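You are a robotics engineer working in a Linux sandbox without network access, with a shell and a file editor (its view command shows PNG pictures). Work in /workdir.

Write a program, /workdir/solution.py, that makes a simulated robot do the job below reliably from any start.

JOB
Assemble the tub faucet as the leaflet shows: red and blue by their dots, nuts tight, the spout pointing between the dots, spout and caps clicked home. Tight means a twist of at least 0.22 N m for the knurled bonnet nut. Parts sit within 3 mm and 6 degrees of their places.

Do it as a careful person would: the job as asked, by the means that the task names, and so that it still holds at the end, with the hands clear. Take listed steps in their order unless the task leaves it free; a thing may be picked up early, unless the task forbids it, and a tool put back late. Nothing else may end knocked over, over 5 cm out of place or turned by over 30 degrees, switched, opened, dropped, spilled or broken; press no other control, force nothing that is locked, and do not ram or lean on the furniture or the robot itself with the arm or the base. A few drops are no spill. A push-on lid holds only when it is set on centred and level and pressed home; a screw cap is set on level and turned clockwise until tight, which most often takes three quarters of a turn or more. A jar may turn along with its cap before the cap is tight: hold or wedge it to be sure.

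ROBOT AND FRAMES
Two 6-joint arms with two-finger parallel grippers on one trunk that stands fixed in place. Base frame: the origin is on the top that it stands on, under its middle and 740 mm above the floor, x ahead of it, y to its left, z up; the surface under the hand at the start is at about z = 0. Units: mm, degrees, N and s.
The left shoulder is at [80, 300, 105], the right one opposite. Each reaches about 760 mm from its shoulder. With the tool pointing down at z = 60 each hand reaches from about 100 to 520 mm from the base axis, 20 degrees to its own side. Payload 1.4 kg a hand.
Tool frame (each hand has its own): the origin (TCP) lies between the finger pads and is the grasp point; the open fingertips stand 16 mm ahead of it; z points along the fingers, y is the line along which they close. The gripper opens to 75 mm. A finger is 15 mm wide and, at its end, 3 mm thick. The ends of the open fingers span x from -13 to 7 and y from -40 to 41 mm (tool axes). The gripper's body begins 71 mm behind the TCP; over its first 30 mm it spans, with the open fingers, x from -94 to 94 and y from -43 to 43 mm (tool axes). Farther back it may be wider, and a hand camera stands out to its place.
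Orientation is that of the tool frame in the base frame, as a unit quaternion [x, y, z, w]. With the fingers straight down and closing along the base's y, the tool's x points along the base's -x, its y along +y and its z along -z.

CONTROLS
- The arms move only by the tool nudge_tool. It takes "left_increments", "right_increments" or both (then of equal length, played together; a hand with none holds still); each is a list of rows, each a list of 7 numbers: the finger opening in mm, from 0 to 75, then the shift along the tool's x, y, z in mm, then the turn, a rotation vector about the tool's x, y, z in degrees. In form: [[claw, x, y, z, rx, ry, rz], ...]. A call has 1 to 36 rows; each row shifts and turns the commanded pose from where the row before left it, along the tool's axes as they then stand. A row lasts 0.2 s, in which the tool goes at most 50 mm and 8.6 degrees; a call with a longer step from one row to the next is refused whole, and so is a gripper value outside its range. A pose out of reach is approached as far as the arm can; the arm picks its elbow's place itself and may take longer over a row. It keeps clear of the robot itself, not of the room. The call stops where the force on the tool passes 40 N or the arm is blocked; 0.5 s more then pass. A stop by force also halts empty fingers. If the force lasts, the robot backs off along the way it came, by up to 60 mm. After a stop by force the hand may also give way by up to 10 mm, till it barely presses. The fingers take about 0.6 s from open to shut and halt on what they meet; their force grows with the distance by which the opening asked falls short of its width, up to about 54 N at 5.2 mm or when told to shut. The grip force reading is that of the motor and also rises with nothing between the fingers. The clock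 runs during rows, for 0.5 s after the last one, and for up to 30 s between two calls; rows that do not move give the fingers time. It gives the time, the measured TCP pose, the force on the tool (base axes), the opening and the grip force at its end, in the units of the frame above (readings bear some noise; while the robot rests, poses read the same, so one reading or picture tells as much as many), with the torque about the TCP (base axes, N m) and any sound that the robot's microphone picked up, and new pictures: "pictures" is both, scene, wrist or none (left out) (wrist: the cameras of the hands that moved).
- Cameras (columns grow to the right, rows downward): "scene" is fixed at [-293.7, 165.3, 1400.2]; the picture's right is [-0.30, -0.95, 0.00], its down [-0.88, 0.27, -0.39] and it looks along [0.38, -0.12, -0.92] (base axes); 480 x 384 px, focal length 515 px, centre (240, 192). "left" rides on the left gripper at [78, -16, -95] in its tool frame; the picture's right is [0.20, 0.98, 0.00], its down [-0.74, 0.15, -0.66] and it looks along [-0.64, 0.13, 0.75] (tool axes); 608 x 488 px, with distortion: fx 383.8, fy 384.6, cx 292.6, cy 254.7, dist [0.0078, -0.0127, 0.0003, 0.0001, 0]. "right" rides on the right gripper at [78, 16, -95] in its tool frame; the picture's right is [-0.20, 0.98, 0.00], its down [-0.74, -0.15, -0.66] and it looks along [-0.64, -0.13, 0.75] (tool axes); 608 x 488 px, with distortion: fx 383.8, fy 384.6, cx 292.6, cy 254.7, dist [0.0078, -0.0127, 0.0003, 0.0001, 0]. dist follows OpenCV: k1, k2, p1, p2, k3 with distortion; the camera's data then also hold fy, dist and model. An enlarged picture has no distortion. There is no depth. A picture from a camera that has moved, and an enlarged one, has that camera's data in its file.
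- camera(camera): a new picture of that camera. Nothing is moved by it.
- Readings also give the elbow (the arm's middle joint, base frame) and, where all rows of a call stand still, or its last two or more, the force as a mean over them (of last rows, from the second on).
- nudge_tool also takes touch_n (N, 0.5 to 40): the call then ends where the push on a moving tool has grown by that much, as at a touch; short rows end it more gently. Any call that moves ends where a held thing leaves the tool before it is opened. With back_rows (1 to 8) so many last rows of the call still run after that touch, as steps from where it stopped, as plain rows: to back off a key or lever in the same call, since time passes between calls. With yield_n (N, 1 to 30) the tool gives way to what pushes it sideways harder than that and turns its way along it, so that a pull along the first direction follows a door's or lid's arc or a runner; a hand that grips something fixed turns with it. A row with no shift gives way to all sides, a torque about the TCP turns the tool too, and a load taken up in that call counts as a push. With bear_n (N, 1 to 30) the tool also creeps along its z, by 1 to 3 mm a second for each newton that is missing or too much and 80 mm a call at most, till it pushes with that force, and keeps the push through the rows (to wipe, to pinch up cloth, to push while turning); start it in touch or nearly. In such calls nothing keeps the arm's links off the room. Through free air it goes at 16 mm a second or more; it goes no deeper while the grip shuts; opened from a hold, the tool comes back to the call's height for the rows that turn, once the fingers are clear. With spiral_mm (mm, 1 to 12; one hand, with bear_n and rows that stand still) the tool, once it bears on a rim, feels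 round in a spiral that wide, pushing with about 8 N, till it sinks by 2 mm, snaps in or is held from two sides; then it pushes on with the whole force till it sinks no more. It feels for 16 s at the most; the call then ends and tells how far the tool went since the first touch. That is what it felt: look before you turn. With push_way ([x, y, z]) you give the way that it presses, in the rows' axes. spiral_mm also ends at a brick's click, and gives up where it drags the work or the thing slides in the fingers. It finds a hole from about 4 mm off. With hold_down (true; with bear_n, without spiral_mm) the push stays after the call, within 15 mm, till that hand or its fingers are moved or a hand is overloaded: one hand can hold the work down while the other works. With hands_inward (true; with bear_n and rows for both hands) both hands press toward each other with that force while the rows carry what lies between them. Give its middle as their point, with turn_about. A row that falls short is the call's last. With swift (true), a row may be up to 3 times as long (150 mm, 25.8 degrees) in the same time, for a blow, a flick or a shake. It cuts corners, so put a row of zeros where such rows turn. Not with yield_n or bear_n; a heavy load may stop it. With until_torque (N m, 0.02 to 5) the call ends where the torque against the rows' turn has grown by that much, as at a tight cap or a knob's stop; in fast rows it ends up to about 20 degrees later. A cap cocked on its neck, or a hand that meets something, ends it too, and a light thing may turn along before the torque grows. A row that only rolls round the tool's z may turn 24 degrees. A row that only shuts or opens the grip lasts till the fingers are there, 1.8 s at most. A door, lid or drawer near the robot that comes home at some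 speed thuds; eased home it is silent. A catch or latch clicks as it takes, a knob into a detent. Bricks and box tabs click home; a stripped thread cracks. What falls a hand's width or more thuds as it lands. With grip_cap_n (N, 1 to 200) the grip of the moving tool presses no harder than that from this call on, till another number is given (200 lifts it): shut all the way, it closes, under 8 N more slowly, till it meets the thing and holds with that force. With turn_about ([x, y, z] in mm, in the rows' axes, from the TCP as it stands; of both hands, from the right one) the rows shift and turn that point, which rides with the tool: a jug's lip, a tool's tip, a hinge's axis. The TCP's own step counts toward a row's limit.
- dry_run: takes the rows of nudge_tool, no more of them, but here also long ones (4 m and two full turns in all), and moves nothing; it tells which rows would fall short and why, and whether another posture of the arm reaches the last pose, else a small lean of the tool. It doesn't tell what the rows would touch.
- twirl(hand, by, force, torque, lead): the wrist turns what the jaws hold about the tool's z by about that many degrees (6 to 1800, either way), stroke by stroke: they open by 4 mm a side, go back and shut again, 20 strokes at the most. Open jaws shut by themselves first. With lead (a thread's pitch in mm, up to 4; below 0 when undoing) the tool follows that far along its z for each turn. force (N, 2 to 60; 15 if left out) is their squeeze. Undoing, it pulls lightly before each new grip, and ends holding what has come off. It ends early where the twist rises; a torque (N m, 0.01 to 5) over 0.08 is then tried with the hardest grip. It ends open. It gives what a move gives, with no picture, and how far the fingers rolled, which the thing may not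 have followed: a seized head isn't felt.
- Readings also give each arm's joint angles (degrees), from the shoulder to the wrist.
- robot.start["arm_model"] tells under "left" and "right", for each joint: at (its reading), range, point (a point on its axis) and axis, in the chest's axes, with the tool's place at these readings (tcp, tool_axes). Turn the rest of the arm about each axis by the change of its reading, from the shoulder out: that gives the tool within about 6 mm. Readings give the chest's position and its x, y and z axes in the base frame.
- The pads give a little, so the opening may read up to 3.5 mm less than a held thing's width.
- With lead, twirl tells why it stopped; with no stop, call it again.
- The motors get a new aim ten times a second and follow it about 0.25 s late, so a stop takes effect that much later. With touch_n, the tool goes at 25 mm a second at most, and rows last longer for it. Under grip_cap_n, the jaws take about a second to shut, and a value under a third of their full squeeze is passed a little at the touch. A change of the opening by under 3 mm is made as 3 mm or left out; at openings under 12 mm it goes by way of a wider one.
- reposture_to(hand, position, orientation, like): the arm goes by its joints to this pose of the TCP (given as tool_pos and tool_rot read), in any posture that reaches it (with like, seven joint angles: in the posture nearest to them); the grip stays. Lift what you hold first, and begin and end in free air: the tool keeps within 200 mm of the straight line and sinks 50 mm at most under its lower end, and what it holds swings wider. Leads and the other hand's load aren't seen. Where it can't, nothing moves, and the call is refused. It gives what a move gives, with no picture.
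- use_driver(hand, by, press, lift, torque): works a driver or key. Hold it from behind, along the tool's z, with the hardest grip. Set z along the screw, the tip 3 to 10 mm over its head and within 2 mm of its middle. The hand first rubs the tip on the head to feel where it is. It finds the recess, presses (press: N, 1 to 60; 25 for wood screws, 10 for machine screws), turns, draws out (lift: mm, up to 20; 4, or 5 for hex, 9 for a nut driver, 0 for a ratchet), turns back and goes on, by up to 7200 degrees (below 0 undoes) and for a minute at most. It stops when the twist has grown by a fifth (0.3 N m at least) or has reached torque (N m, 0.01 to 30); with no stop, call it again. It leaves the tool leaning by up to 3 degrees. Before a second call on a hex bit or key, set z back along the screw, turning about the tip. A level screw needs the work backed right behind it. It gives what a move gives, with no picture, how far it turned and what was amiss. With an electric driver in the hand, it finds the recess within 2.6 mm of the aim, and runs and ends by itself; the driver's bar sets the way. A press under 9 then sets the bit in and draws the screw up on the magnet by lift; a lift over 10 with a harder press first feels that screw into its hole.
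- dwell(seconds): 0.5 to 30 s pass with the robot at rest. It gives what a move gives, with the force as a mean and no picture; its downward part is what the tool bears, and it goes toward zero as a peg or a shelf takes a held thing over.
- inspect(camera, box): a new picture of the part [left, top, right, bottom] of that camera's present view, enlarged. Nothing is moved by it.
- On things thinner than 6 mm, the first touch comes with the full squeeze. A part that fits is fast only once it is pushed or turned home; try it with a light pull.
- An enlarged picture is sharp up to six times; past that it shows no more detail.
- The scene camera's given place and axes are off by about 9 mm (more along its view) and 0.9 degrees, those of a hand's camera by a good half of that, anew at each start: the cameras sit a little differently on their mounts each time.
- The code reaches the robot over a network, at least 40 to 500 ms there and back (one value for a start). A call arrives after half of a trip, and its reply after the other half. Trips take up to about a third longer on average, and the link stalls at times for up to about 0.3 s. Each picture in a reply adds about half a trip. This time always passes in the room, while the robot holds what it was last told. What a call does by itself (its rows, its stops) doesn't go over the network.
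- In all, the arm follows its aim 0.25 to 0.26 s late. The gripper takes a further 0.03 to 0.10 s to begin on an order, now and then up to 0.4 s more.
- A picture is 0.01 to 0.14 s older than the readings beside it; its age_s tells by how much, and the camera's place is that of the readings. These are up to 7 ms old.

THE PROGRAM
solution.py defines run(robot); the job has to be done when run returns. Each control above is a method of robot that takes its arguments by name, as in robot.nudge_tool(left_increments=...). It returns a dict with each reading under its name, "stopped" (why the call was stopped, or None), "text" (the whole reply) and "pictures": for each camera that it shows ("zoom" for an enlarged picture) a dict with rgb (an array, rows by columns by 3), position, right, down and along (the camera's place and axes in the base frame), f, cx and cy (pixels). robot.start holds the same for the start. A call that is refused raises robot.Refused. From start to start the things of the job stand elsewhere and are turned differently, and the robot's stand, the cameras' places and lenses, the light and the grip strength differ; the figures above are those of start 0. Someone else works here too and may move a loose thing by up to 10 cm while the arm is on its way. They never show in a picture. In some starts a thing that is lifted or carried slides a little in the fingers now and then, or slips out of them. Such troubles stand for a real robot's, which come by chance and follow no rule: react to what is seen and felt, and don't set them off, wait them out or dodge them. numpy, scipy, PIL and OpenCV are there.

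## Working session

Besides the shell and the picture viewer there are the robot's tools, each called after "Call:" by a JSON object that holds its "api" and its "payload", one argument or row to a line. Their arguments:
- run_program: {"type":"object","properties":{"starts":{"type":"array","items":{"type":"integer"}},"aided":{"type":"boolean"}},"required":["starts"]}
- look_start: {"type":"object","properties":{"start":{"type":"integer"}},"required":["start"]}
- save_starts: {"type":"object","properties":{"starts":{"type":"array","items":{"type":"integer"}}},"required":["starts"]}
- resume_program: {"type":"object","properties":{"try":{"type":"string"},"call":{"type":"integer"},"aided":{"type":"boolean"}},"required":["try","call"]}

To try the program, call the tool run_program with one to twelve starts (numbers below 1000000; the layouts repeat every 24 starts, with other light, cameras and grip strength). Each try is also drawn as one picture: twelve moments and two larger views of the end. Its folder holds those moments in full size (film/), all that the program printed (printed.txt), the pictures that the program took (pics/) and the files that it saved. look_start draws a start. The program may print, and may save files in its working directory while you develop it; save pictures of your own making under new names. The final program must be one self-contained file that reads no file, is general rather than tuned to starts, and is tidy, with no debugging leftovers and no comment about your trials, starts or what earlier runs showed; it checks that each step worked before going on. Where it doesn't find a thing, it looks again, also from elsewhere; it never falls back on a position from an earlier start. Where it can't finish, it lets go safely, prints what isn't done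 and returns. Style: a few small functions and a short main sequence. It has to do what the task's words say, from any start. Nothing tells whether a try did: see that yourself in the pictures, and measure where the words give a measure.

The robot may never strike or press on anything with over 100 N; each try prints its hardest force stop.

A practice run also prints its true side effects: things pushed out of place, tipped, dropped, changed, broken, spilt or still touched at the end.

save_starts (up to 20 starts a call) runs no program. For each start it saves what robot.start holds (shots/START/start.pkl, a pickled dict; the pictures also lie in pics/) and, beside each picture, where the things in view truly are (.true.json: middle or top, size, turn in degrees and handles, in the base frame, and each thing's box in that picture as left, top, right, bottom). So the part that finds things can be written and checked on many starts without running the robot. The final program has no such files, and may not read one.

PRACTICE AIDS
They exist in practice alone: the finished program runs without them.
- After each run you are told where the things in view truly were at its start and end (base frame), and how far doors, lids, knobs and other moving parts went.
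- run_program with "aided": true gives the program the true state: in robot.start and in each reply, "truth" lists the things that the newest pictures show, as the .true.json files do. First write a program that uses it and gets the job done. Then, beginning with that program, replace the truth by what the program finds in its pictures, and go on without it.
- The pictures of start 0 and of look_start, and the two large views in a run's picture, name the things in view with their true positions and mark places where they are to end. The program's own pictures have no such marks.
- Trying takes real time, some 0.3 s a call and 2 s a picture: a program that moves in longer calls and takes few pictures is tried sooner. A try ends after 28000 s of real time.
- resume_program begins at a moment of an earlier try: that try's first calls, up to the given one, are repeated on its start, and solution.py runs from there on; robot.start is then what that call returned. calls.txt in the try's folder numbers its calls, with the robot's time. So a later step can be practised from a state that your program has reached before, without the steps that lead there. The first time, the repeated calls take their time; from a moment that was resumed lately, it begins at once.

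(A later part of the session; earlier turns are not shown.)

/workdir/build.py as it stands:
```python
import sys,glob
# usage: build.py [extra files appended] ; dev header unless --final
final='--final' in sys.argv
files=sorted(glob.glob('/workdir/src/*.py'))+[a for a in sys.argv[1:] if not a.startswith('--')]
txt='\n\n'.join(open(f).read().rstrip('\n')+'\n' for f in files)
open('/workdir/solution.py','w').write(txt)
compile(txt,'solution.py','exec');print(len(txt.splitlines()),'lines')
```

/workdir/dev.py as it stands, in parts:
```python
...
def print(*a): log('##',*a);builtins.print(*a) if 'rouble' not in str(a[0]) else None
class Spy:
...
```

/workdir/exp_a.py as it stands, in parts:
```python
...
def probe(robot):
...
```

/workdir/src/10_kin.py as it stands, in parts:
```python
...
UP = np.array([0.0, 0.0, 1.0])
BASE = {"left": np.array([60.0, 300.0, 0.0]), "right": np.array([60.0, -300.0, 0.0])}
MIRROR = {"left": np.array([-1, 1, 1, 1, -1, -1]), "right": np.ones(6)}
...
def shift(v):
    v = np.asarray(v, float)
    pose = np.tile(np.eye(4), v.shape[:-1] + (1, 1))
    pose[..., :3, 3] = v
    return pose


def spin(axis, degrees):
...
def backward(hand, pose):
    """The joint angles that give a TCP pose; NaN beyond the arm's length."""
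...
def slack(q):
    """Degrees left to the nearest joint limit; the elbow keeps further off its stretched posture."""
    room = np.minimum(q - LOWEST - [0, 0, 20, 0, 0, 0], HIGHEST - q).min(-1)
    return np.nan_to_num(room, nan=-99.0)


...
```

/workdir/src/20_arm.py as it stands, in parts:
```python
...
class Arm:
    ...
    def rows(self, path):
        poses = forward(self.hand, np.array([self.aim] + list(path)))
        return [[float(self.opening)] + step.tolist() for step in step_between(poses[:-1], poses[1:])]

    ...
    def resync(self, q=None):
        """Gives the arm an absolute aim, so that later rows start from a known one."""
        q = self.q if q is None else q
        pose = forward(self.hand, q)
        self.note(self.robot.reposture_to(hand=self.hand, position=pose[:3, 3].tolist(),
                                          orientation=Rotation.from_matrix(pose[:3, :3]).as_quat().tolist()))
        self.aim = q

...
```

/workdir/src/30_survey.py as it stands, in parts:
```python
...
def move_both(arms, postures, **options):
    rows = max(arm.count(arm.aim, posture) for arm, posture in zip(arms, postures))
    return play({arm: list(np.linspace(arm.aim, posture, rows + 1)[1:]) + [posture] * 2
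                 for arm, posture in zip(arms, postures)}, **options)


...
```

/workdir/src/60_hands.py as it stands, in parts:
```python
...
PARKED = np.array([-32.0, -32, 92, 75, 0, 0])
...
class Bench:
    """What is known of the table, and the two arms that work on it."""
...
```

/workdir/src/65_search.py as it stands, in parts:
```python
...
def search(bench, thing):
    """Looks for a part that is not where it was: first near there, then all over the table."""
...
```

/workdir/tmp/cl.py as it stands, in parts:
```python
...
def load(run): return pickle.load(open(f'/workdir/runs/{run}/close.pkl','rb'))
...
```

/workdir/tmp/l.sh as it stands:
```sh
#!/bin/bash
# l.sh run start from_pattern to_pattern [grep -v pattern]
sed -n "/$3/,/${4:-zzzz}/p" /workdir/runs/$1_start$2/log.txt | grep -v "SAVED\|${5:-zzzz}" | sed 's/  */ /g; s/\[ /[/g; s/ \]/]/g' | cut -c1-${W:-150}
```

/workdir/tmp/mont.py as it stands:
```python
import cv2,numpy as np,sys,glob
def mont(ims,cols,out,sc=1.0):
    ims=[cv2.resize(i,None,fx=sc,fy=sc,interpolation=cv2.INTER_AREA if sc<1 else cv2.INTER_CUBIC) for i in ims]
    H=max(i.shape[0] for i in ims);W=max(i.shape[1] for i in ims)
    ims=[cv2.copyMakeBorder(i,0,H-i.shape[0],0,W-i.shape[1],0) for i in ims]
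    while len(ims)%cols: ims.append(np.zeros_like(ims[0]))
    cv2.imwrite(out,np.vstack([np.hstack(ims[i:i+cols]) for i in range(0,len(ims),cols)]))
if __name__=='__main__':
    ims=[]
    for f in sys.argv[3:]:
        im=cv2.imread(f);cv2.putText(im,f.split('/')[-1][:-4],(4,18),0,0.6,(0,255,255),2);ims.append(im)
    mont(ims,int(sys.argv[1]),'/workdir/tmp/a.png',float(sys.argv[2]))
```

```bash
cd /workdir && W=190 tmp/l.sh 024 2 "STEP put_on_red_cart" "STEP retire" | head -40 | cut -c1-260; echo; W=190 tmp/l.sh 024 5 "STEP put_on_button" "STEP retire" | head -14;  W=190 tmp/l.sh 024 0 "STEP put_on_blue_cart" "STEP put_on_red_nut" | grep -c dry_run
```

```text
STEP put_on_red_cartridge
 ! 142 dry_run ["left hand would fall short: row 26 (row 26: the arm would meet the robot's body; short by 6.0 mm and 0.0 degrees; another posture of the arm reaches the last pose)"]
 ! 143 dry_run ["left hand would fall short: row 25, 26, 27 (row 25: the arm would meet the robot's body; short by 6.0 mm and 0.0 degrees; no clear posture reaches the last pose from here)"]
 ! 144 dry_run ["left hand would fall short: row 25, 26 (row 25: the arm would meet the robot's body; short by 6.0 mm and 0.0 degrees; another posture of the arm reaches the last pose)"]
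 ! 145 dry_run ["left hand would fall short: row 25, 26 (row 25: the arm would meet the robot's body; short by 4.0 mm and 0.0 degrees; another posture of the arm reaches the last pose)"]
 ! 146 dry_run ["left hand would fall short: row 26 (row 26: the arm would meet the robot's body; short by 5.0 mm and 0.0 degrees; another posture of the arm reaches the last pose)"]
 ! 147 dry_run ["left hand would fall short: row 25, 26 (row 25: the arm would meet the robot's body; short by 5.0 mm and 0.0 degrees; another posture of the arm reaches the last pose)"]
 ! 148 dry_run ["left hand would fall short: row 26 (row 26: the arm would meet the robot's body; short by 5.0 mm and 0.0 degrees; another posture of the arm reaches the last pose)"]
 plan red cartridge left lean -10.0 at [90.9 419.6 1.3] relay None
 [151] settle 0.44 moved [-1.5 -2.6 -0.] 0.0 err [0.4 -2.1 0.7] yaw 0.0 2.0
 ! 152 nudge_tool ["left hand out of reach, approached as far as the arm can: row 8 (row 8: the arm would meet the robot's body; short by 4.0 mm and 0.0 degrees)"]
## trouble: a move fell short (out of reach)
 ! 160 dry_run ["left hand would fall short: row 20, 21, 27 (row 20: the arm would meet the robot's body; short by 7.0 mm and 0.0 degrees; no clear posture reaches the last pose from here)"]
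 ! 161 dry_run ["left hand would fall short: row 20, 21, 22, 23, 24, 25, 26, 27 (row 20: the arm would meet the robot's body; short by 7.0 mm and 0.0 degrees; no clear posture reaches the la
 ! 162 dry_run ["left hand would fall short: row 20, 21, 22, 23, 24, 25, 26, 27 (row 20: the arm would meet the robot's body; short by 7.0 mm and 0.0 degrees; no clear posture reaches the la
 ! 163 dry_run ["left hand would fall short: row 20, 21, 22, 23, 24, 25, 26, 27 (row 20: the arm would meet the robot's body; short by 8.0 mm and 0.0 degrees; no clear posture reaches the la
 ! 164 dry_run ["left hand would fall short: row 20, 21, 27 (row 20: the arm would meet the robot's body; short by 9.0 mm and 0.0 degrees; no clear posture reaches the last pose from here)"]
 ! 165 dry_run ["left hand would fall short: row 20, 21, 27 (row 20: the arm would meet the robot's body; short by 7.0 mm and 0.0 degrees; no clear posture reaches the last pose from here)"]
 ! 166 dry_run ["left hand would fall short: row 20, 21, 22, 23, 24, 25, 26, 27 (row 20: the arm would meet the robot's body; short by 8.0 mm and 0.0 degrees; no clear posture reaches the la
 ! 167 dry_run ["left hand would fall short: row 20, 21, 22, 23, 24, 25, 26, 27 (row 20: the arm would meet the robot's body; short by 8.0 mm and 0.0 degrees; no clear posture reaches the la
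 ! 168 dry_run ["left hand would fall short: row 20, 21, 22, 23, 24, 25, 26, 27 (row 20: the arm would meet the robot's body; short by 8.0 mm and 0.0 degrees; no clear posture reaches the la
 ! 169 dry_run ["left hand would fall short: row 20, 21, 27 (row 20: the arm would meet the robot's body; short by 9.0 mm and 0.0 degrees; no clear posture reaches the last pose from here)"]
 ! 170 dry_run ["left hand would fall short: row 20, 21, 22, 23, 24, 25, 26, 27 (row 20: the arm would meet the robot's body; short by 9.0 mm and 0.0 degrees; no clear posture reaches the la
 ! 171 dry_run ["left hand would fall short: row 20, 21, 27 (row 20: the arm would meet the robot's body; short by 7.0 mm and 0.0 degrees; no clear posture reaches the last pose from here)"]
 ! 172 dry_run ["left hand would fall short: row 20, 21, 22, 25, 26 (row 20: the arm would meet the robot's body; short by 9.0 mm and 0.0 degrees; no clear posture reaches the last pose from
 ! 173 dry_run ["left hand would fall short: row 20, 21, 22, 23, 24, 25, 26, 27 (row 20: the arm would meet the robot's body; short by 8.0 mm and 0.0 degrees; no clear posture reaches the la
 ! 174 dry_run ["left hand would fall short: row 20, 21, 27 (row 20: the arm would meet the robot's body; short by 9.0 mm and 0.0 degrees; no clear posture reaches the last pose from here)"]
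 ! 175 dry_run ["left hand would fall short: row 20, 21, 22, 23, 24, 25, 26, 27 (row 20: the arm would meet the robot's body; short by 8.0 mm and 0.0 degrees; no clear posture reaches the la
 ! 176 dry_run ["left hand would fall short: row 20, 21, 22, 23, 24, 25, 26, 27 (row 20: the arm would meet the robot's body; short by 10.0 mm and 0.0 degrees; no clear posture reaches the l
 ! 177 dry_run ["left hand would fall short: row 20, 21, 26, 27 (row 20: the arm would meet the robot's body; short by 9.0 mm and 0.0 degrees; no clear posture reaches the last pose from her
 ! 178 dry_run ["left hand would fall short: row 20, 21, 22, 23, 24, 25, 26, 27 (row 20: the arm would meet the robot's body; short by 9.0 mm and 0.0 degrees; no clear posture reaches the la
 ! 179 dry_run ["left hand would fall short: row 20, 21, 27 (row 20: the arm would meet the robot's body; short by 8.0 mm and 0.0 degrees; no clear posture reaches the last pose from here)"]
 ! 180 dry_run ["left hand would fall short: row 20, 21, 27 (row 20: the arm would meet the robot's body; short by 6.0 mm and 0.0 degrees; no clear posture reaches the last pose from here)"]
 ! 181 dry_run ["left hand would fall short: row 20, 21, 22, 23, 24, 25, 26, 27 (row 20: the arm would meet the robot's body; short by 10.0 mm and 0.0 degrees; no clear posture reaches the l
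 ! 182 dry_run ["left hand would fall short: row 20, 21, 27 (row 20: the arm would meet the robot's body; short by 8.0 mm and 0.0 degrees; no clear posture reaches the last pose from here)"]
 ! 183 dry_run ["left hand would fall short: row 20, 21, 22, 23, 24, 25, 26, 27 (row 20: the arm would meet the robot's body; short by 9.0 mm and 0.0 degrees; no clear posture reaches the la
 ! 184 dry_run ["left hand would fall short: row 20, 21, 22, 23, 24, 25, 26, 27 (row 20: the arm would meet the robot's body; short by 10.0 mm and 0.0 degrees; no clear posture reaches the l
 ! 185 dry_run ["left hand would fall short: row 20, 21, 22, 27 (row 20: the arm would meet the robot's body; short by 9.0 mm and 0.0 degrees; no clear posture reaches the last pose from her
 ! 186 dry_run ["left hand would fall short: row 20, 21, 22, 23, 24, 25, 26, 27 (row 20: the arm would meet the robot's body; short by 9.0 mm and 0.0 degrees; no clear posture reaches the la
 ! 187 dry_run ["left hand would fall short: row 20, 21, 22, 27 (row 20: the arm would meet the robot's body; short by 7.0 mm and 0.0 degrees; no clear posture reaches the last pose from her

STEP put_on_button
 ! 771 dry_run ["left hand would fall short: row 14, 15, 16, 17, 18, 19, 20, 21, 22, 23, 24, 25, 26, 27 (row 14: the arm would meet the robot's body; short by 12.0 mm and 3.0 degrees; no cle
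 ! 772 dry_run ["left hand would fall short: row 18, 19, 20, 21, 22, 23, 24, 25, 26, 27 (row 18: the arm would meet the robot's body; short by 10.0 mm and 0.0 degrees; no clear posture reach
 ! 773 dry_run ["left hand would fall short: row 20, 21, 24, 25 (row 20: the arm would meet the robot's body; short by 6.0 mm and 0.0 degrees; another posture of the arm reaches the last pos
 ! 774 dry_run ["left hand would fall short: row 25, 26 (row 25: the arm would meet the robot's body; short by 6.0 mm and 0.0 degrees; another posture of the arm reaches the last pose)"]
 ! 775 dry_run ["left hand would fall short: row 14, 15, 16, 17, 18, 19, 20, 21, 22, 23, 24, 25, 26, 27 (row 14: the arm would meet the robot's body; short by 6.0 mm and 1.0 degrees; no clea
 ! 776 dry_run ["left hand would fall short: row 14, 15, 16, 17, 18, 19, 20, 21, 22, 23, 24, 25, 26, 27 (row 14: the arm would meet the robot's body; short by 32.0 mm and 6.0 degrees; no cle
 ! 778 dry_run ['right hand would fall short: row 17, 18, 19, 20, 21, 22, 23, 24, 25, 26, 27 (row 17: the arm would meet the other arm; short by 10.0 mm and 0.0 degrees; no clear posture rea
 ! 779 dry_run ['right hand would fall short: row 15, 16, 17, 18, 19, 20, 21, 22, 23, 24, 25, 26, 27 (row 15: the arm would meet the other arm; short by 9.0 mm and 0.0 degrees; no clear post
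 ! 780 dry_run ['right hand would fall short: row 14, 15, 16, 17, 18, 19, 20, 21, 22, 23, 24, 25, 26, 27 (row 14: the arm would meet the other arm; short by 9.0 mm and 0.0 degrees; no clear 
 ! 781 dry_run ['right hand would fall short: row 14, 15, 16, 17, 18, 19, 20, 21, 22, 23, 24, 25, 26 (row 14: the arm would meet the other arm; short by 13.0 mm and 0.0 degrees; no clear pos
## trouble: no hand gets hold of the button
 ! 787 dry_run ["left hand would fall short: row 14, 15, 16, 17, 18, 19, 20, 21, 22, 23, 24, 25, 26, 27 (row 14: the arm would meet the robot's body; short by 14.0 mm and 3.0 degrees; no cle
 ! 788 dry_run ["left hand would fall short: row 18, 19, 20, 21, 22, 23, 24, 25, 26, 27 (row 18: the arm would meet the robot's body; short by 10.0 mm and 0.0 degrees; no clear posture reach
57
```

```bash
cd /workdir && ls tmp/ | head -100; cat exp_c.py | head -60; python3 -c "
import pickle
d=pickle.load(open('runs/015_start0/probe.pkl','rb'));print(len(d));print(d[0]);print(d[5])"
```

```text
007_start0.pkl
007_start22.pkl
007_start3.pkl
010_start0.png
010_start22.png
T0.pkl
T1.pkl
T11.pkl
T13.pkl
T17.pkl
T20.pkl
T22.pkl
T23.pkl
T3.pkl
T5.pkl
T6.pkl
T8.pkl
a.png
b.png
base_dev.py
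cal0.pkl
cal1.pkl
cal11.pkl
cal13.pkl
cal17.pkl
cal20.pkl
cal22.pkl
cal23.pkl
cal3.pkl
cal5.pkl
cal6.pkl
cal8.pkl
ck.py
cl.py
cl2.py
cl3.py
cl4.py
cl5.py
design.py
e1.py
ed.py
em.py
em2.py
em3.pkl
em3.py
ev.py
ev2.py
fit.py
fit2.py
gather.py
id1.py
id2.py
id3.py
k.py
l.sh
lf.py
lg.sh
lk.py
lv.py
m0.png
m1.png
m2.png
m3.png
mont.py
montage.py
o1
o2
obs0.pkl
obs0x.pkl
obs1.pkl
obs11.pkl
obs13.pkl
obs17.pkl
obs20.pkl
obs22.pkl
obs22x.pkl
obs23.pkl
obs3.pkl
obs5.pkl
obs6.pkl
pf.py
pl.py
plate0.pkl
plot.py
prof.py
pushes.py
sc.pkl
sc.py
sc2.py
sfm.py
shp.py
sp.py
sp2.py
t.py
def run(robot):
    rb=Spy(robot);b=Bench(rb);move_both(b.arms,[a.q+[0,-15,0,-4,0,0] for a in b.arms])
    for a in b.arms: a.resync(a.aim)
    move_both(b.arms,[PARKED*MIRROR[a.hand] for a in b.arms]);out=[]
    for kind,p in (('cartridge',(89,419)),('cover',(40,-101)),('button',(58,95)),('cover',(131,-205))):
        th=Thing(kind,'red');th.pose=shift((*p,0));poses,costs=grips(th)
        for a in b.arms:
            a.opening=gap_for(th)
            for row in range(len(poses)):
                for k in range(0,30,2):
                    P=th.pose@poses[row,k];q=a.joints_for(np.array([backed_off(P,40,1),P]))
                    if slack(q[1])<0.5 or slack(q[0])<-3: continue
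                    ends=[a.aim,np.r_[q[0,0],-10,80,75,0,q[0,5]],*q];path=np.vstack([np.linspace(x,y,8)[1:] for x,y in zip(ends,ends[1:])])
                    try: txt=robot.dry_run(**{a.hand+'_increments':a.rows(path)})['text']
                    except robot.Refused as e: txt='REFUSED'
                    out.append((kind,p,a.hand,row,k,q[1],txt))
    pickle.dump(out,open('probe.pkl','wb'))
1500
('left', array([[ 5.60956984e+01, -2.65000000e+01,  8.90000000e+01,
         7.50000000e+01,  0.00000000e+00,  4.01410806e+00],
       [ 8.01913968e+01, -2.10000000e+01,  8.60000000e+01,
         7.50000000e+01,  0.00000000e+00,  8.02821613e+00],
       [ 1.04287095e+02, -1.55000000e+01,  8.30000000e+01,
         7.50000000e+01,  0.00000000e+00,  1.20423242e+01],
       [ 1.28382794e+02, -1.00000000e+01,  8.00000000e+01,
         7.50000000e+01,  0.00000000e+00,  1.60564323e+01],
       [ 1.28382794e+02, -9.86859244e+00,  8.17434515e+01,
         7.44637141e+01, -4.96163251e-02,  1.60564323e+01],
       [ 1.28382794e+02, -9.73718488e+00,  8.34869030e+01,
         7.39274282e+01, -9.92326502e-02,  1.60564323e+01],
       [ 1.28382794e+02, -9.60577733e+00,  8.52303545e+01,
         7.33911424e+01, -1.48848975e-01,  1.60564323e+01],
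       [ 1.28382794e+02, -9.47436977e+00,  8.69738061e+01,
         7.28548565e+01, -1.98465300e-01,  1.60564323e+01],
       [ 1.28382794e+02, -9.34296221e+00,  8.87172576e+01,
         7.23185706e+01, -2.48081626e-01,  1.60564323e+01],
       [ 1.28382794e+02, -9.21155465e+00,  9.04607091e+01,
         7.17822847e+01, -2.97697951e-01,  1.60564323e+01],
       [ 1.28382794e+02, -9.08014710e+00,  9.22041606e+01,
         7.12459988e+01, -3.47314276e-01,  1.60564323e+01],
       [ 1.28382794e+02, -8.94873954e+00,  9.39476121e+01,
         7.07097130e+01, -3.96930601e-01,  1.60564323e+01],
       [ 1.28382794e+02, -8.81733198e+00,  9.56910636e+01,
         7.01734271e+01, -4.46546926e-01,  1.60564323e+01],
       [ 1.28382794e+02, -8.68592442e+00,  9.74345152e+01,
         6.96371412e+01, -4.96163251e-01,  1.60564323e+01],
       [ 1.28382794e+02, -8.55451686e+00,  9.91779667e+01,
         6.91008553e+01, -5.45779576e-01,  1.60564323e+01],
       [ 1.28382794e+02, -8.42310931e+00,  1.00921418e+02,
         6.85645694e+01, -5.95395901e-01,  1.60564323e+01],
       [ 1.28382794e+02, -8.29170175e+00,  1.02664870e+02,
         6.80282836e+01, -6.45012226e-01,  1.60564323e+01],
       [ 1.28382794e+02, -8.16029419e+00,  1.04408321e+02,
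         6.74919977e+01, -6.94628552e-01,  1.60564323e+01],
       [ 1.28382794e+02, -8.02888663e+00,  1.06151773e+02,
         6.69557118e+01, -7.44244877e-01,  1.60564323e+01],
       [ 1.28382794e+02, -7.89747908e+00,  1.07895224e+02,
         6.64194259e+01, -7.93861202e-01,  1.60564323e+01],
       [ 1.28382794e+02, -7.76607152e+00,  1.09638676e+02,
         6.58831401e+01, -8.43477527e-01,  1.60564323e+01],
       [ 1.28382794e+02, -7.63466396e+00,  1.11382127e+02,
         6.53468542e+01, -8.93093852e-01,  1.60564323e+01],
       [ 1.28382794e+02, -7.50325640e+00,  1.13125579e+02,
         6.48105683e+01, -9.42710177e-01,  1.60564323e+01],
       [ 1.28382794e+02, -7.37184884e+00,  1.14869030e+02,
         6.42742824e+01, -9.92326502e-01,  1.60564323e+01],
       [ 1.28382794e+02, -7.24044129e+00,  1.16612482e+02,
         6.37379965e+01, -1.04194283e+00,  1.60564323e+01],
       [ 1.28382794e+02, -7.10903373e+00,  1.18355933e+02,
         6.32017107e+01, -1.09155915e+00,  1.60564323e+01],
       [ 1.28382794e+02, -6.97762617e+00,  1.20099385e+02,
         6.26654248e+01, -1.14117548e+00,  1.60564323e+01],
       [ 1.28382794e+02, -6.84621861e+00,  1.21842836e+02,
         6.21291389e+01, -1.19079180e+00,  1.60564323e+01],
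       [ 1.28382794e+02, -6.71481106e+00,  1.23586288e+02,
         6.15928530e+01, -1.24040813e+00,  1.60564323e+01],
       [ 1.28382794e+02, -6.58340350e+00,  1.25329739e+02,
         6.10565671e+01, -1.29002445e+00,  1.60564323e+01],
       [ 1.28382794e+02, -6.45199594e+00,  1.27073191e+02,
         6.05202813e+01, -1.33964078e+00,  1.60564323e+01],
       [ 1.28382794e+02, -6.32058838e+00,  1.28816642e+02,
         5.99839954e+01, -1.38925710e+00,  1.60564323e+01],
       [ 1.28382794e+02, -6.18918082e+00,  1.30560094e+02,
         5.94477095e+01, -1.43887343e+00,  1.60564323e+01],
       [ 1.28382794e+02, -6.05777327e+00,  1.32303545e+02,
         5.89114236e+01, -1.48848975e+00,  1.60564323e+01]]), 20.0, 'every row is in reach')
('right', array([[-1.26225898e+01, -2.65000000e+01,  8.90000000e+01,
         7.50000000e+01,  0.00000000e+00, -2.16932001e+00],
       [ 6.75482037e+00, -2.10000000e+01,  8.60000000e+01,
         7.50000000e+01,  0.00000000e+00, -4.33864001e+00],
       [ 2.61322306e+01, -1.55000000e+01,  8.30000000e+01,
         7.50000000e+01,  0.00000000e+00, -6.50796002e+00],
       [ 4.55096407e+01, -1.00000000e+01,  8.00000000e+01,
         7.50000000e+01,  0.00000000e+00, -8.67728002e+00],
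       [ 4.55096407e+01, -1.05594781e+01,  8.14545172e+01,
         7.53126568e+01,  6.26268800e-03, -8.67728002e+00],
       [ 4.55096407e+01, -1.11189562e+01,  8.29090345e+01,
         7.56253136e+01,  1.25253760e-02, -8.67728002e+00],
       [ 4.55096407e+01, -1.16784343e+01,  8.43635517e+01,
         7.59379704e+01,  1.87880640e-02, -8.67728002e+00],
       [ 4.55096407e+01, -1.22379124e+01,  8.58180690e+01,
         7.62506272e+01,  2.50507520e-02, -8.67728002e+00],
       [ 4.55096407e+01, -1.27973905e+01,  8.72725862e+01,
         7.65632840e+01,  3.13134400e-02, -8.67728002e+00],
       [ 4.55096407e+01, -1.33568686e+01,  8.87271035e+01,
         7.68759408e+01,  3.75761280e-02, -8.67728002e+00],
       [ 4.55096407e+01, -1.39163467e+01,  9.01816207e+01,
         7.71885976e+01,  4.38388160e-02, -8.67728002e+00],
       [ 4.55096407e+01, -1.44758248e+01,  9.16361380e+01,
         7.75012544e+01,  5.01015040e-02, -8.67728002e+00],
       [ 4.55096407e+01, -1.50353028e+01,  9.30906552e+01,
         7.78139112e+01,  5.63641920e-02, -8.67728002e+00],
       [ 4.55096407e+01, -1.55947809e+01,  9.45451724e+01,
         7.81265680e+01,  6.26268800e-02, -8.67728002e+00],
       [ 4.55096407e+01, -1.61542590e+01,  9.59996897e+01,
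         7.84392248e+01,  6.88895680e-02, -8.67728002e+00],
       [ 4.55096407e+01, -1.67137371e+01,  9.74542069e+01,
         7.87518816e+01,  7.51522560e-02, -8.67728002e+00],
       [ 4.55096407e+01, -1.72732152e+01,  9.89087242e+01,
         7.90645384e+01,  8.14149440e-02, -8.67728002e+00],
       [ 4.55096407e+01, -1.78326933e+01,  1.00363241e+02,
         7.93771952e+01,  8.76776320e-02, -8.67728002e+00],
       [ 4.55096407e+01, -1.83921714e+01,  1.01817759e+02,
         7.96898520e+01,  9.39403200e-02, -8.67728002e+00],
       [ 4.55096407e+01, -1.89516495e+01,  1.03272276e+02,
         8.00025088e+01,  1.00203008e-01, -8.67728002e+00],
       [ 4.55096407e+01, -1.95111276e+01,  1.04726793e+02,
         8.03151656e+01,  1.06465696e-01, -8.67728002e+00],
       [ 4.55096407e+01, -2.00706057e+01,  1.06181310e+02,
         8.06278224e+01,  1.12728384e-01, -8.67728002e+00],
       [ 4.55096407e+01, -2.06300838e+01,  1.07635828e+02,
         8.09404792e+01,  1.18991072e-01, -8.67728002e+00],
       [ 4.55096407e+01, -2.11895619e+01,  1.09090345e+02,
         8.12531360e+01,  1.25253760e-01, -8.67728002e+00],
       [ 4.55096407e+01, -2.17490400e+01,  1.10544862e+02,
         8.15657928e+01,  1.31516448e-01, -8.67728002e+00],
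       [ 4.55096407e+01, -2.23085181e+01,  1.11999379e+02,
         8.18784496e+01,  1.37779136e-01, -8.67728002e+00],
       [ 4.55096407e+01, -2.28679962e+01,  1.13453897e+02,
         8.21911064e+01,  1.44041824e-01, -8.67728002e+00],
       [ 4.55096407e+01, -2.34274743e+01,  1.14908414e+02,
         8.25037632e+01,  1.50304512e-01, -8.67728002e+00],
       [ 4.55096407e+01, -2.39869524e+01,  1.16362931e+02,
         8.28164200e+01,  1.56567200e-01, -8.67728002e+00],
       [ 4.55096407e+01, -2.45464304e+01,  1.17817448e+02,
         8.31290768e+01,  1.62829888e-01, -8.67728002e+00],
       [ 4.55096407e+01, -2.51059085e+01,  1.19271966e+02,
         8.34417336e+01,  1.69092576e-01, -8.67728002e+00],
       [ 4.55096407e+01, -2.56653866e+01,  1.20726483e+02,
         8.37543904e+01,  1.75355264e-01, -8.67728002e+00],
       [ 4.55096407e+01, -2.62248647e+01,  1.22181000e+02,
         8.40670473e+01,  1.81617952e-01, -8.67728002e+00],
       [ 4.55096407e+01, -2.67843428e+01,  1.23635517e+02,
         8.43797041e+01,  1.87880640e-01, -8.67728002e+00]]), 75.0, 'every row is in reach')
```

```bash
cd /workdir && cat tmp/sc.py; echo ------; cat tmp/sc2.py; echo -----; cat tmp/base_dev.py; echo ----; cat tmp/pl.py
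```

```text
exec(open('/workdir/tmp/base_dev.py').read())
import re
D=pickle.load(open('/workdir/runs/015_start0/probe.pkl','rb'));free=[];hit=[]
for h,path,op,txt in D:
    m=re.search(r'row (\d+): the arm would meet.*?short by ([\d.]+) mm',txt)
    if 'every row' in txt: free+=[(h,q,op) for q in path[20:]]
    elif m and int(m[1])>6: k=int(m[1])-1;free+=[(h,q,op) for q in path[max(4,k-6):k]];hit.append((h,path[k],op,float(m[2])))
def feats(S):
    out=[]
    for h,q,op,*_ in S:
        F=chain(h,q);B=hand_balls(op);P=apply(F[6],B[:,:3]);L=np.array([apply(F[l],p) for l,p,_ in LIMBS]);R=np.array([r for *_,r in LIMBS])
        bodies=[drum(np.eye(4),50,900),drum(shift(BASE[h]),45,150),block(shift(BASE[h]),(74,204,10)),drum(F[2]@shift((0,0,-264)),42,264)]
        row=[]
        for b in bodies:
            d=distance(b,P)-B[:,3];e=distance(b,L)-R;row+=[d[:25].min(),d[25:-5].min(),d[-5:-3].min(),d[-3:-1].min(),d[-1],e[:2].min(),e[2:5].min(),e[5:].min()]
        out.append(row)
    return np.array(out)
A,H=feats(free),feats(hit);m=A.min(0);print(len(A),len(H))
print('palm finger housing stick camera | upper fore wrist');print(m.reshape(4,8).round())
ex=H<m;print('explained',ex.any(1).mean());print(ex.sum(0).reshape(4,8));print('only',(ex&(ex.sum(1)==1)[:,None]).sum(0).reshape(4,8))
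for t in (3,6,10,15): print(t,(H<m+t).any(1).mean(),(A<m+t).any(1).mean())
print('median at hit where lowest');j=(H-m).argmin(1)
for k in np.unique(j): print(k//8,k%8,(j==k).sum(),np.percentile(H[j==k,k],[10,50,90,100]).round())
print('J3 of hits',np.percentile([x[1][2] for x in hit],[5,25,50,75]),'free max',np.percentile([x[1][2] for x in free],[95,99,100]))
print('----')
def pts(S):
    Q=np.array([x[1] for x in S]);F=chain('left',Q);B=np.array([BASE[x[0]] for x in S]);F=[shift(B-BASE['left'])@f for f in F]
    P={f'h{x},{z}':apply(F[6],[(x,0,z)])[:,0] for x in(-90,-44,-20,0,40,80) for z in (16,0,-20,-40,-70,-100,-130,-166)}
    P.update({f'f{z}':apply(F[3],[(0,0,z)])[:,0] for z in(0,-80,-160)})
    def seg(p,a,b): t=np.clip(((p-a)*(b-a)).sum(1)/((b-a)**2).sum(1),0,1)[:,None];return norm(p-a-t*(b-a),axis=1)
    O=B*0;bod={'base':(B,B+[0,0,70]),'base2':(B,B+[0,0,105]),'upper':(F[1][:,:3,3],F[2][:,:3,3]),'trunk':(O,O+[0,0,100]),'trunk2':(O,O+[0,0,200]),'pole':(O+[0,0,100],O+[-200,0,700])}
    return {(k,n):seg(p,*ab) for k,p in P.items() for n,ab in bod.items()}
a,h=pts(free),pts(hit);left=np.ones(len(hit),bool)
for _ in range(7):
    sc={k:((h[k]<np.sort(a[k])[3])&left).sum() for k in a};k=max(sc,key=sc.get);t=np.sort(a[k])[3];print(k,round(t),sc[k],np.percentile(h[k][(h[k]<t)&left],[10,50,90]).round());left&=~(h[k]<t)
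print(left.sum())
print('====')
left=np.ones(len(hit),bool);fr=np.zeros(len(free),bool)
for _ in range(5):
    def score(k):
        T=np.percentile(h[k][left],np.arange(2,100,2));s=[((h[k]<t)&left).sum()-0.5*((a[k]<t)&~fr).sum() for t in T];return max(s),T[np.argmax(s)]
    k=max(a,key=lambda k:score(k)[0]);t=score(k)[1];print(k,round(t),((h[k]<t)&left).sum(),((a[k]<t)&~fr).sum());left&=~(h[k]<t);fr|=a[k]<t
print(left.sum())
for i in np.flatnonzero(left)[:12]: print(hit[i][0],hit[i][1].round(),hit[i][2:],forward(hit[i][0],hit[i][1])[:3,3].round())
------
exec(open('/workdir/tmp/base_dev.py').read())
import re
D=pickle.load(open('/workdir/runs/023_start2/probe.pkl','rb'));G={}
for kind,p,h,row,k,q,txt in D:
    m=re.search(r'short by ([\d.]+)',txt);G.setdefault((kind,p,h),{}).setdefault(row,{})[k]=('.' if 'every' in txt else 'x',q)
for key,R in G.items():
    print(key);poses,_=grips(Thing(key[0],'red'));line=''
    for row,K in R.items():
        g=poses[row,0];line+=f"{np.degrees(np.arctan2(-g[2,0],-g[2,2])):.0f}"+(f'@{g[2,3]:.0f}' if key[0]=='cartridge' else '')+':'+''.join(K.get(k,' ')[0] for k in range(0,30,2)).replace(' ','_')+' '
    print('  ',line)
ok=[(row,k,q.round()) for row,K in G['cartridge',(89,419),'left'].items() for k,(c,q) in K.items() if c=='.'];print(ok[:8])
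print('====')
S=[(h,q,'every' not in txt) for kind,p,h,row,k,q,txt in D]
D1=pickle.load(open('/workdir/runs/015_start0/probe.pkl','rb'))
S+=[(h,path[-1],'every' not in txt) for h,path,op,txt in D1 if 'every' in txt or re.search(r'row \d+: the arm would meet',txt) and re.search(r'35 \(|35;|35\b',txt)]
y=np.array([s[2] for s in S]);Q=np.array([s[1] for s in S]);B=np.array([BASE[s[0]] for s in S]);F=[shift(B-BASE['left'])@f for f in chain('left',Q)];print(len(y),y.sum())
def seg(p,a,b): t=np.clip(((p-a[:,None])*(b-a)[:,None]).sum(-1)/((b-a)**2).sum(1)[:,None],0,1)[...,None];return norm(p-a[:,None]-t*(b-a)[:,None],axis=-1).min(1)
O=B*0;B2=B*[1,-1,1];f={}
P={(x,w,z):apply(F[6],[(x,w,z),(x,-w,z)]) for x in(-90,-65,-44,-20,0,40,80) for w in(0,25,50) for z in (16,0,-20,-40,-70,-100,-130,-166)}
P.update({('f',z):apply(F[3],[(0,0,z)]) for z in(0,-60,-120,-180)});P['w']=apply(F[4],[(0,0,0)])
for k,p in P.items():
    for z in(40,70,105): f[k,'base',z]=np.minimum(seg(p,B,B+[0,0,z]),seg(p,B2,B2+[0,0,z]))
    f[k,'upper']=seg(p,F[1][:,:3,3],F[2][:,:3,3])
    for z in (60,120,200,400): f[k,'trunk',z]=seg(p,O,O+[0,0,z])
on=np.zeros(len(y),bool)
for _ in range(6):
    def score(k):
        o=np.argsort(f[k][~on]);c=np.cumsum(np.where(y[~on][o],1,-2));return c.max(),f[k][~on][o][c.argmax()]
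    k=max(f,key=lambda k:score(k)[0]);t=score(k)[1];new=(f[k]<=t)&~on;on|=new;print(k,round(t),(new&y).sum(),(new&~y).sum())
print('missed',(y&~on).sum())
-----
import os,glob,sys
os.environ['OMP_NUM_THREADS']='1';os.environ['OPENBLAS_NUM_THREADS']='1'
import pickle,time,json
for _f in sorted(glob.glob('/workdir/src/*.py')): exec(compile(open(_f).read(),_f,'exec'))
np.set_printoptions(precision=2,suppress=True,linewidth=170)
sys.path.insert(0,'/workdir/tmp')
from mont import mont
class Fake:
    def __init__(s,start): s.start=start
def load_survey(run):
    start,out=pickle.load(open(f'/workdir/runs/{run}/survey.pkl','rb'))
    rb=Fake(start);arms=[Arm(rb,h) for h in BASE];views=[];truth={};arms[0].other,arms[1].other=arms[::-1]
    for t in start.get('truth',[]): truth[(t['name'],tuple(t['centre']))]=t
    for aims,r in out:
        for t in r.get('truth',[]): truth[(t['name'],tuple(t['centre']))]=t
        for a in arms: a.aim=aims[a.hand];a.note(r)
        for a in arms: views.append(a.view(r['pictures'][a.hand]))
    return arms,views,list(truth.values())
def load_dense(run,arms):
    _,V=pickle.load(open(f'/workdir/runs/{run}/views.pkl','rb'));views=[]
    for h,aim,r in V:
        a=[x for x in arms if x.hand==h][0];a.aim=aim;a.note(r);views.append(a.view(r['pictures'][h]))
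    return views
RUNS=(0,1,3,5,6,8,11,13,17,20,22,23)
KIND={'valve cartridge':'cartridge','valve cover':'cover','crystal knob':'knob','spout flange':'flange','knurled bonnet nut':'nut','index cap':'cap','diverter button':'button','arched spout':'spout','spout holder':'holder','faucet deck plate':'plate'}
def true_pose(t):
    T=shift(np.array(t['centre'])*[1,1,0])@spin(2,t['yaw'])
    return T@shift(SEAT) if t['name']=='arched spout' else T
def calibrated(s,fresh=False):
    arms,views,truth=load_survey(f'008_start{s}');c=Calibration(arms);f=f'/workdir/tmp/cal{s}.pkl'
    if fresh or not os.path.exists(f):
        spots=c.begin(views);pickle.dump((c.guess,c.matches,c.marks,spots),open(f,'wb'))
    else:
        c.views=views;c.guess,c.matches,c.marks,spots=pickle.load(open(f,'rb'));c.cameras(c.guess)
        for v in views: v.place()
    return c,spots,truth
def draw(v,shape,pose,im=None,sc=1):
    im=cv2.resize(v.rgb[...,::-1],None,fx=sc,fy=sc,interpolation=cv2.INTER_CUBIC) if im is None else im
    for p in outline(shape,pose,v)[1]: cv2.circle(im,tuple(((p+.5)*sc-.5).round().astype(int)),1 if sc>1 else 0,(0,255,255),-1)
    return im
def load_close(s,arms):
    import re
    L=[l for l in open(f'/workdir/runs/010_start{s}/log.txt') if not l.startswith(' ')]
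    F=sorted(glob.glob(f'/workdir/runs/010_start{s}/pics/*_zoom.png'));views=[]
    for l,f in zip(L,F):
        h='left' if ' left ' in l else 'right';a=[x for x in arms if x.hand==h][0]
        aim,d,_=[np.array(x.split(),float) for x in re.findall(r'\[(.*?)\]',l)]
        n=int(f.split('/')[-1][:3])-1;f=f'/workdir/runs/010_start{s}/pics/{n:03d}_{h}'
        p=json.load(open(f+'.json'));p['rgb']=cv2.imread(f+'.png')[...,::-1];a.aim=aim;a.width=75.;views.append(a.view(p));views[-1].name=l.split(h)[0].strip()
    return views
def rigid(A,B):
    a,b=A.mean(0),B.mean(0);H=(A-a).T@(B-b);T=spin(2,np.degrees(np.arctan2(H[0,1]-H[1,0],H[0,0]+H[1,1])));T[:2,3]=(b-apply(T,a))[:2];return T
def align(views,truth):
    P=[t for t in truth if KIND.get(t['name']) in('cap','nut','cover','flange','button','cartridge','knob') and not t['tilt']]
    T=np.eye(4)
    for r in(16,0,0):
        out=[]
        for t in P:
            S=SHAPES[KIND[t['name']]];p0=T@true_pose(t);vs=sorted([v for v in views if v.shows(v.project(p0[:3,3]))],key=lambda v:norm(v.eye-p0[:3,3]))[:7]
            if r and KIND[t['name']] not in('cap','nut','cartridge'): continue
            b=max(((rating(a),p) for x in np.arange(-r,r+1,16) for y in np.arange(-r,r+1,16) for p,a in[fit(S,shift([x,y,0])@p0,vs,[10,10,6,0,0,0],(12,9,6,4,2,1.5,1))]),key=lambda t:t[0])
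            out.append((t,b[1],b[0],len(vs)))
        A=np.array([true_pose(o[0])[:3,3] for o in out]);B=np.array([o[1][:3,3] for o in out]);k=np.array([o[2]>.25 for o in out])
        for lim in(12,6,4):
            T=rigid(A[k],B[k]);e=B-apply(T,A);k2=k&(norm(e[:,:2],axis=1)<lim);k=k2 if k2.sum()>2 else k
    return T,out,e
_view=Arm.view
def _v(self,picture):
    v=_view(self,picture);v.q=backward(self.hand,picture_pose(picture)@inv(self.given_mount));v.sign=self.aim-v.q;return v
Arm.view=_v
def all_truth(s):
    T={}
    for f in glob.glob(f'/workdir/shots/{s}/pics/*.true.json'):
        for t in json.load(open(f))['things']: T[(t['name'],tuple(t['centre']))]=t
    if s in RUNS:
        st,out=pickle.load(open(f'/workdir/runs/008_start{s}/survey.pkl','rb'))
        for _,r in out:
            for t in r.get('truth',[]): T[(t['name'],tuple(t['centre']))]=t
    return list(T.values())
def run_views(run,pkl='found'):
    rb=Fake(pickle.load(open('/workdir/shots/0/start.pkl','rb')));b=Bench(rb)
    n,b.calibration.guess,A,T,b.fixed,H=pickle.load(open(f'/workdir/runs/{run}/{pkl}.pkl','rb'))
    for o,d in zip(b.arms+b.things,A+T): vars(o).update(d)
    def get(f,width=60.):
        f=f if '/' in f else f'/workdir/runs/{run}/pics/{f}'
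        p=json.load(open(f+'.json'));p['rgb']=cv2.imread(f+'.png')[...,::-1];a=b.arms['right' in f.split('/')[-1]]
        a.aim=backward(a.hand,picture_pose(p)@inv(a.given_mount));a.width=width;v=a.view(p);v.hues=hues(v);v.name=f.split('/')[-1];return v
    return b,get,[f[:-4] for f in sorted(glob.glob(f'/workdir/runs/{run}/pics/*t.png'))]
def crop(v,c,r=80,sc=4,shape=None,pose=None):
    im=cv2.resize(v.rgb[...,::-1],None,fx=sc,fy=sc,interpolation=cv2.INTER_CUBIC)
    if shape is not None: im=draw(v,shape,pose,im,sc)
    x,y=(v.project(c)*sc).astype(int);im=cv2.copyMakeBorder(im,*[r*sc]*4,0);return im[y:y+2*r*sc,x:x+2*r*sc]
class V2(View):
    def __init__(s,f):
        d=pickle.load(open(f,'rb'));s.body=[];vars(s).update(d);s.rgb=cv2.imdecode(d['png'],1);s.room=hand_mask(s,3,False)
        s.arm=type('A',(),{'tint':d['tint']});s.hues=hues(s)
----
exec(open('/workdir/tmp/base_dev.py').read())
def bench_from(s):
    start=pickle.load(open(f'/workdir/shots/{s}/start.pkl','rb'));b=Bench(Fake(start));b.table=np.ones(TABLE.shape[:2],bool);b.valves={'red':-115,'blue':115}
    if s in(5,22,23,8):
        exec(open('/workdir/tmp/t.py').read().split('\n',1)[1].split('if __name__')[0],globals());f=stock(s);b.table=f.table
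    for t in all_truth(s):
        k=KIND.get(t['name'])
        if k:
            th=[x for x in b.things if x.kind==k and x.pose is None][0];th.pose=true_pose(t)
            if t['tilt']>45: th.pose=min([x.pose for x in f.things if x.kind==k],key=lambda p:p[2,2])
        elif t['name']=='leaflet': b.fixed.append(block(true_pose(t)@shift((0,-97,0))@spin(0,-30)@shift((0,30,0)),(450,60,310)))
    if b.holder.pose is None: b.holder.pose=b.spout.pose@inv(shift(SEAT))
    return b
if __name__=='__main__':
  for s in map(int,sys.argv[1:]):
    b=bench_from(s);line=f'{s}: ';t0=time.time()
    for t in b.parts:
        z,top=FITS[t.kind][:2];goal=b.plate.pose@shift((*((b.valves[t.colour],0) if t.colour else np.add(POST,PIN) if t.kind=='button' else POST),z))
        if t.pose is not None:
          line+=t.kind[:3]+' '
          for leg in range(3):
            C=choices(b,t,goal,rise_to(t))
            if not C: line+='FAIL ';break
            c,a,g,spot=C[0];lean=np.degrees(np.arctan2(-g[2,0],-g[2,2]))
            line+=f"{a.hand[0]}{lean:.0f}({c:.0f})"+(f'[y{g[1,3]:.0f}]' if t.kind=='spout' else '')+(' ' if spot is None else f'>{step_between(goal,spot)[5]:.0f}>' if t.kind=='spout' else '>')
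            if spot is None: break
            t.pose=spot
        t.pose=goal
    print(line,round(time.time()-t0))
```

```bash
cd /workdir
cat > exp_d.py <<'EOF'
def run(robot):
    import re
    rb=Spy(robot);b=Bench(rb);move_both(b.arms,[a.q+[0,-15,0,-4,0,0] for a in b.arms])
    for a in b.arms: a.resync(a.aim)
    move_both(b.arms,[PARKED*MIRROR[a.hand] for a in b.arms]);out=[];R=np.random.default_rng(int(abs(b.arms[0].q).sum()*1e4));t0=time.time()
    while len(out)<1000 and time.time()-t0<420:
        a=b.arms[R.integers(2)];what=R.choice(['own','own','own','trunk','trunk','other']);a.opening=float(R.choice([30,45,75]))
        c={'own':BASE[a.hand],'trunk':np.zeros(3),'other':BASE[a.other.hand]}[what];ang=R.uniform(-115,115)
        way=spin(2,ang)[:3,0];O=spin(2,R.uniform(0,360))@spin(1,R.uniform(0,75 if what=='other' else 45))@spin(2,R.uniform(0,360))@spin(1,180)
        P=shift(c+R.uniform(10,110)*UP+np.linspace(230,56,30)[:,None]*way)@O
        q=backward(a.hand,P);ok=slack(q)>0.5
        if ok.sum()<12: continue
        i=ok.argmax();n=np.r_[ok[i:],False].argmin();q=q[i:i+n]
        if n<12 or i+n<20: continue
        ends=[a.aim,np.r_[q[0,0],-10,80,75,0,q[0,5]],q[0]];path=np.vstack([np.linspace(x,y,4)[1:] for x,y in zip(ends,ends[1:])]+[q[1:]])
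        try: txt=robot.dry_run(**{a.hand+'_increments':a.rows(path)})['text']
        except robot.Refused as e: txt='REFUSED '+str(e)
        out.append((a.hand,what,path,a.opening,txt))
    pickle.dump(out,open('probe.pkl','wb'))
EOF
python3 build.py dev.py exp_d.py
```

```text
1834 lines
```

Call:
{"api": "run_program", "payload": {
  "starts": [2,5],
  "aided": true
}}

```text
start 2: the program ran to its end; ended at 55 s after 981 calls; force stops 0; side effects: none; picture: runs/025_start2/film.png
truly, at the start (base frame, mm): faucet deck plate middle [306.0, 187.0, 43.0], turned -92.0 degrees; valve cartridge middle [89.0, 419.0, 41.0], turned 2.0 degrees; valve cover middle [457.0, -238.0, 21.0], turned 16.0 degrees; crystal knob middle [195.0, 77.0, 18.0], turned -143.0 degrees; valve cartridge middle [445.0, 373.0, 41.0], turned -169.0 degrees; valve cover middle [40.0, -101.0, 21.0], turned -109.0 degrees; crystal knob middle [288.0, -311.0, 18.0], turned 107.0 degrees; spout flange middle [489.0, 5.0, 6.0], turned 157.0 degrees; knurled bonnet nut middle [241.0, -74.0, 11.0], turned -120.0 degrees; knurled bonnet nut middle [433.0, -160.0, 11.0], turned -101.0 degrees; arched spout middle [340.0, 551.0, 80.0], turned -93.0 degrees; leaflet middle [648.0, 206.0, 133.0], turned -89.0 degrees; spout holder middle [340.0, 551.0, 44.0], turned -93.0 degrees
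truly, at the end (base frame, mm): faucet deck plate middle [306.0, 187.0, 43.0], turned -92.0 degrees; valve cartridge middle [89.0, 419.0, 41.0], turned 2.0 degrees; crystal knob middle [195.0, 77.0, 18.0], turned -143.0 degrees; valve cartridge middle [445.0, 373.0, 41.0], turned -169.0 degrees; crystal knob middle [288.0, -311.0, 18.0], turned 107.0 degrees; knurled bonnet nut middle [241.0, -74.0, 11.0], turned -120.0 degrees; arched spout middle [340.0, 551.0, 80.0], turned -93.0 degrees; spout holder middle [340.0, 551.0, 44.0], turned -93.0 degrees

start 5: the program ran to its end; ended at 160 s after 667 calls; force stops 0; side effects: none; picture: runs/025_start5/film.png
truly, at the start (base frame, mm): faucet deck plate middle [321.0, 195.0, 43.0], turned -94.0 degrees; valve cartridge middle [509.0, 204.0, 11.0], turned 153.0 degrees; valve cover middle [139.0, -153.0, 21.0], turned 9.0 degrees; crystal knob middle [191.0, 126.0, 18.0], turned 10.0 degrees; valve cartridge middle [491.0, 685.0, 41.0], turned -69.0 degrees; valve cover middle [436.0, -58.0, 21.0], turned 40.0 degrees; crystal knob middle [141.0, -231.0, 18.0], turned -7.0 degrees; spout flange middle [471.0, 262.0, 6.0], turned 156.0 degrees; knurled bonnet nut middle [201.0, -25.0, 11.0], turned -88.0 degrees; index cap middle [316.0, -238.0, 7.0], turned -51.0 degrees; knurled bonnet nut middle [286.0, -79.0, 11.0], turned 163.0 degrees; index cap middle [223.0, -124.0, 7.0], turned -86.0 degrees; arched spout middle [365.0, 517.0, 80.0], turned -90.0 degrees; diverter button middle [150.0, 257.0, 9.0], turned 23.0 degrees; leaflet middle [635.0, 298.0, 133.0], turned -90.0 degrees; spout holder middle [365.0, 517.0, 44.0], turned -90.0 degrees
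truly, at the end (base frame, mm): faucet deck plate middle [321.0, 195.0, 43.0], turned -94.0 degrees; valve cartridge middle [509.0, 204.0, 11.0], turned 153.0 degrees; valve cover middle [139.0, -153.0, 21.0], turned 9.0 degrees; crystal knob middle [191.0, 126.0, 18.0], turned 10.0 degrees; valve cartridge middle [491.0, 685.0, 41.0], turned -69.0 degrees; valve cover middle [436.0, -58.0, 21.0], turned 40.0 degrees; crystal knob middle [141.0, -231.0, 18.0], turned -7.0 degrees; spout flange middle [471.0, 262.0, 6.0], turned 156.0 degrees; knurled bonnet nut middle [201.0, -25.0, 11.0], turned -88.0 degrees; index cap middle [316.0, -238.0, 7.0], turned -51.0 degrees; knurled bonnet nut middle [286.0, -79.0, 11.0], turned 163.0 degrees; index cap middle [223.0, -124.0, 7.0], turned -86.0 degrees; arched spout middle [365.0, 517.0, 80.0], turned -90.0 degrees; diverter button middle [150.0, 257.0, 9.0], turned 23.0 degrees; spout holder middle [365.0, 517.0, 44.0], turned -90.0 degrees
```

```bash
cd /workdir && cat > tmp/sc3.py <<'EOF'
exec(open('/workdir/tmp/base_dev.py').read())
import re,collections
D=sum([pickle.load(open(f'/workdir/runs/025_start{s}/probe.pkl','rb')) for s in(2,5)],[]);hit=[];free=[];C=collections.Counter()
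for h,what,path,op,txt in D:
    m=re.search(r'\(row (\d+): (.*?); short by ([\d.]+) mm and ([\d.]+)',txt)
    if 'every row' in txt: free+=[(h,q,op,what) for q in path[9::3]]+[(h,path[-1],op,what)];C[what,'free']+=1
    elif m:
        k=int(m[1])-1;C[what,m[2],k>9]+=1
        if k>9 and 'meet' in m[2]: hit.append((h,path[k],op,what,float(m[3]),m[2],path[k-1]));free+=[(h,q,op,what) for q in path[9:k-1:3]]
    else: C[txt[:60]]+=1
if __name__=='__main__':
  for k,v in C.items(): print(k,v)
  print(collections.Counter(x[4] for x in hit).most_common(12))
pickle.dump((hit,free),open('/workdir/tmp/sc3.pkl','wb'))
EOF
python3 tmp/sc3.py
```

```text
(np.str_('own'), "the arm would meet the robot's body", True) 803
(np.str_('trunk'), "the arm would meet the robot's body", True) 317
(np.str_('trunk'), "the arm would meet the robot's body", False) 206
(np.str_('own'), "the arm would meet the robot's body", False) 169
(np.str_('own'), 'free') 9
(np.str_('trunk'), 'the arm would meet the other arm', False) 39
(np.str_('other'), "the arm would meet the robot's body", False) 20
(np.str_('trunk'), 'free') 41
(np.str_('other'), 'the arm would meet the other arm', False) 5
(np.str_('other'), "the arm would meet the robot's body", True) 14
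(np.str_('other'), 'the arm would meet the other arm', True) 15
(np.str_('other'), 'free') 2
[(6.0, 203), (4.0, 201), (7.0, 198), (8.0, 177), (5.0, 176), (9.0, 101), (3.0, 92), (10.0, 1)]
```

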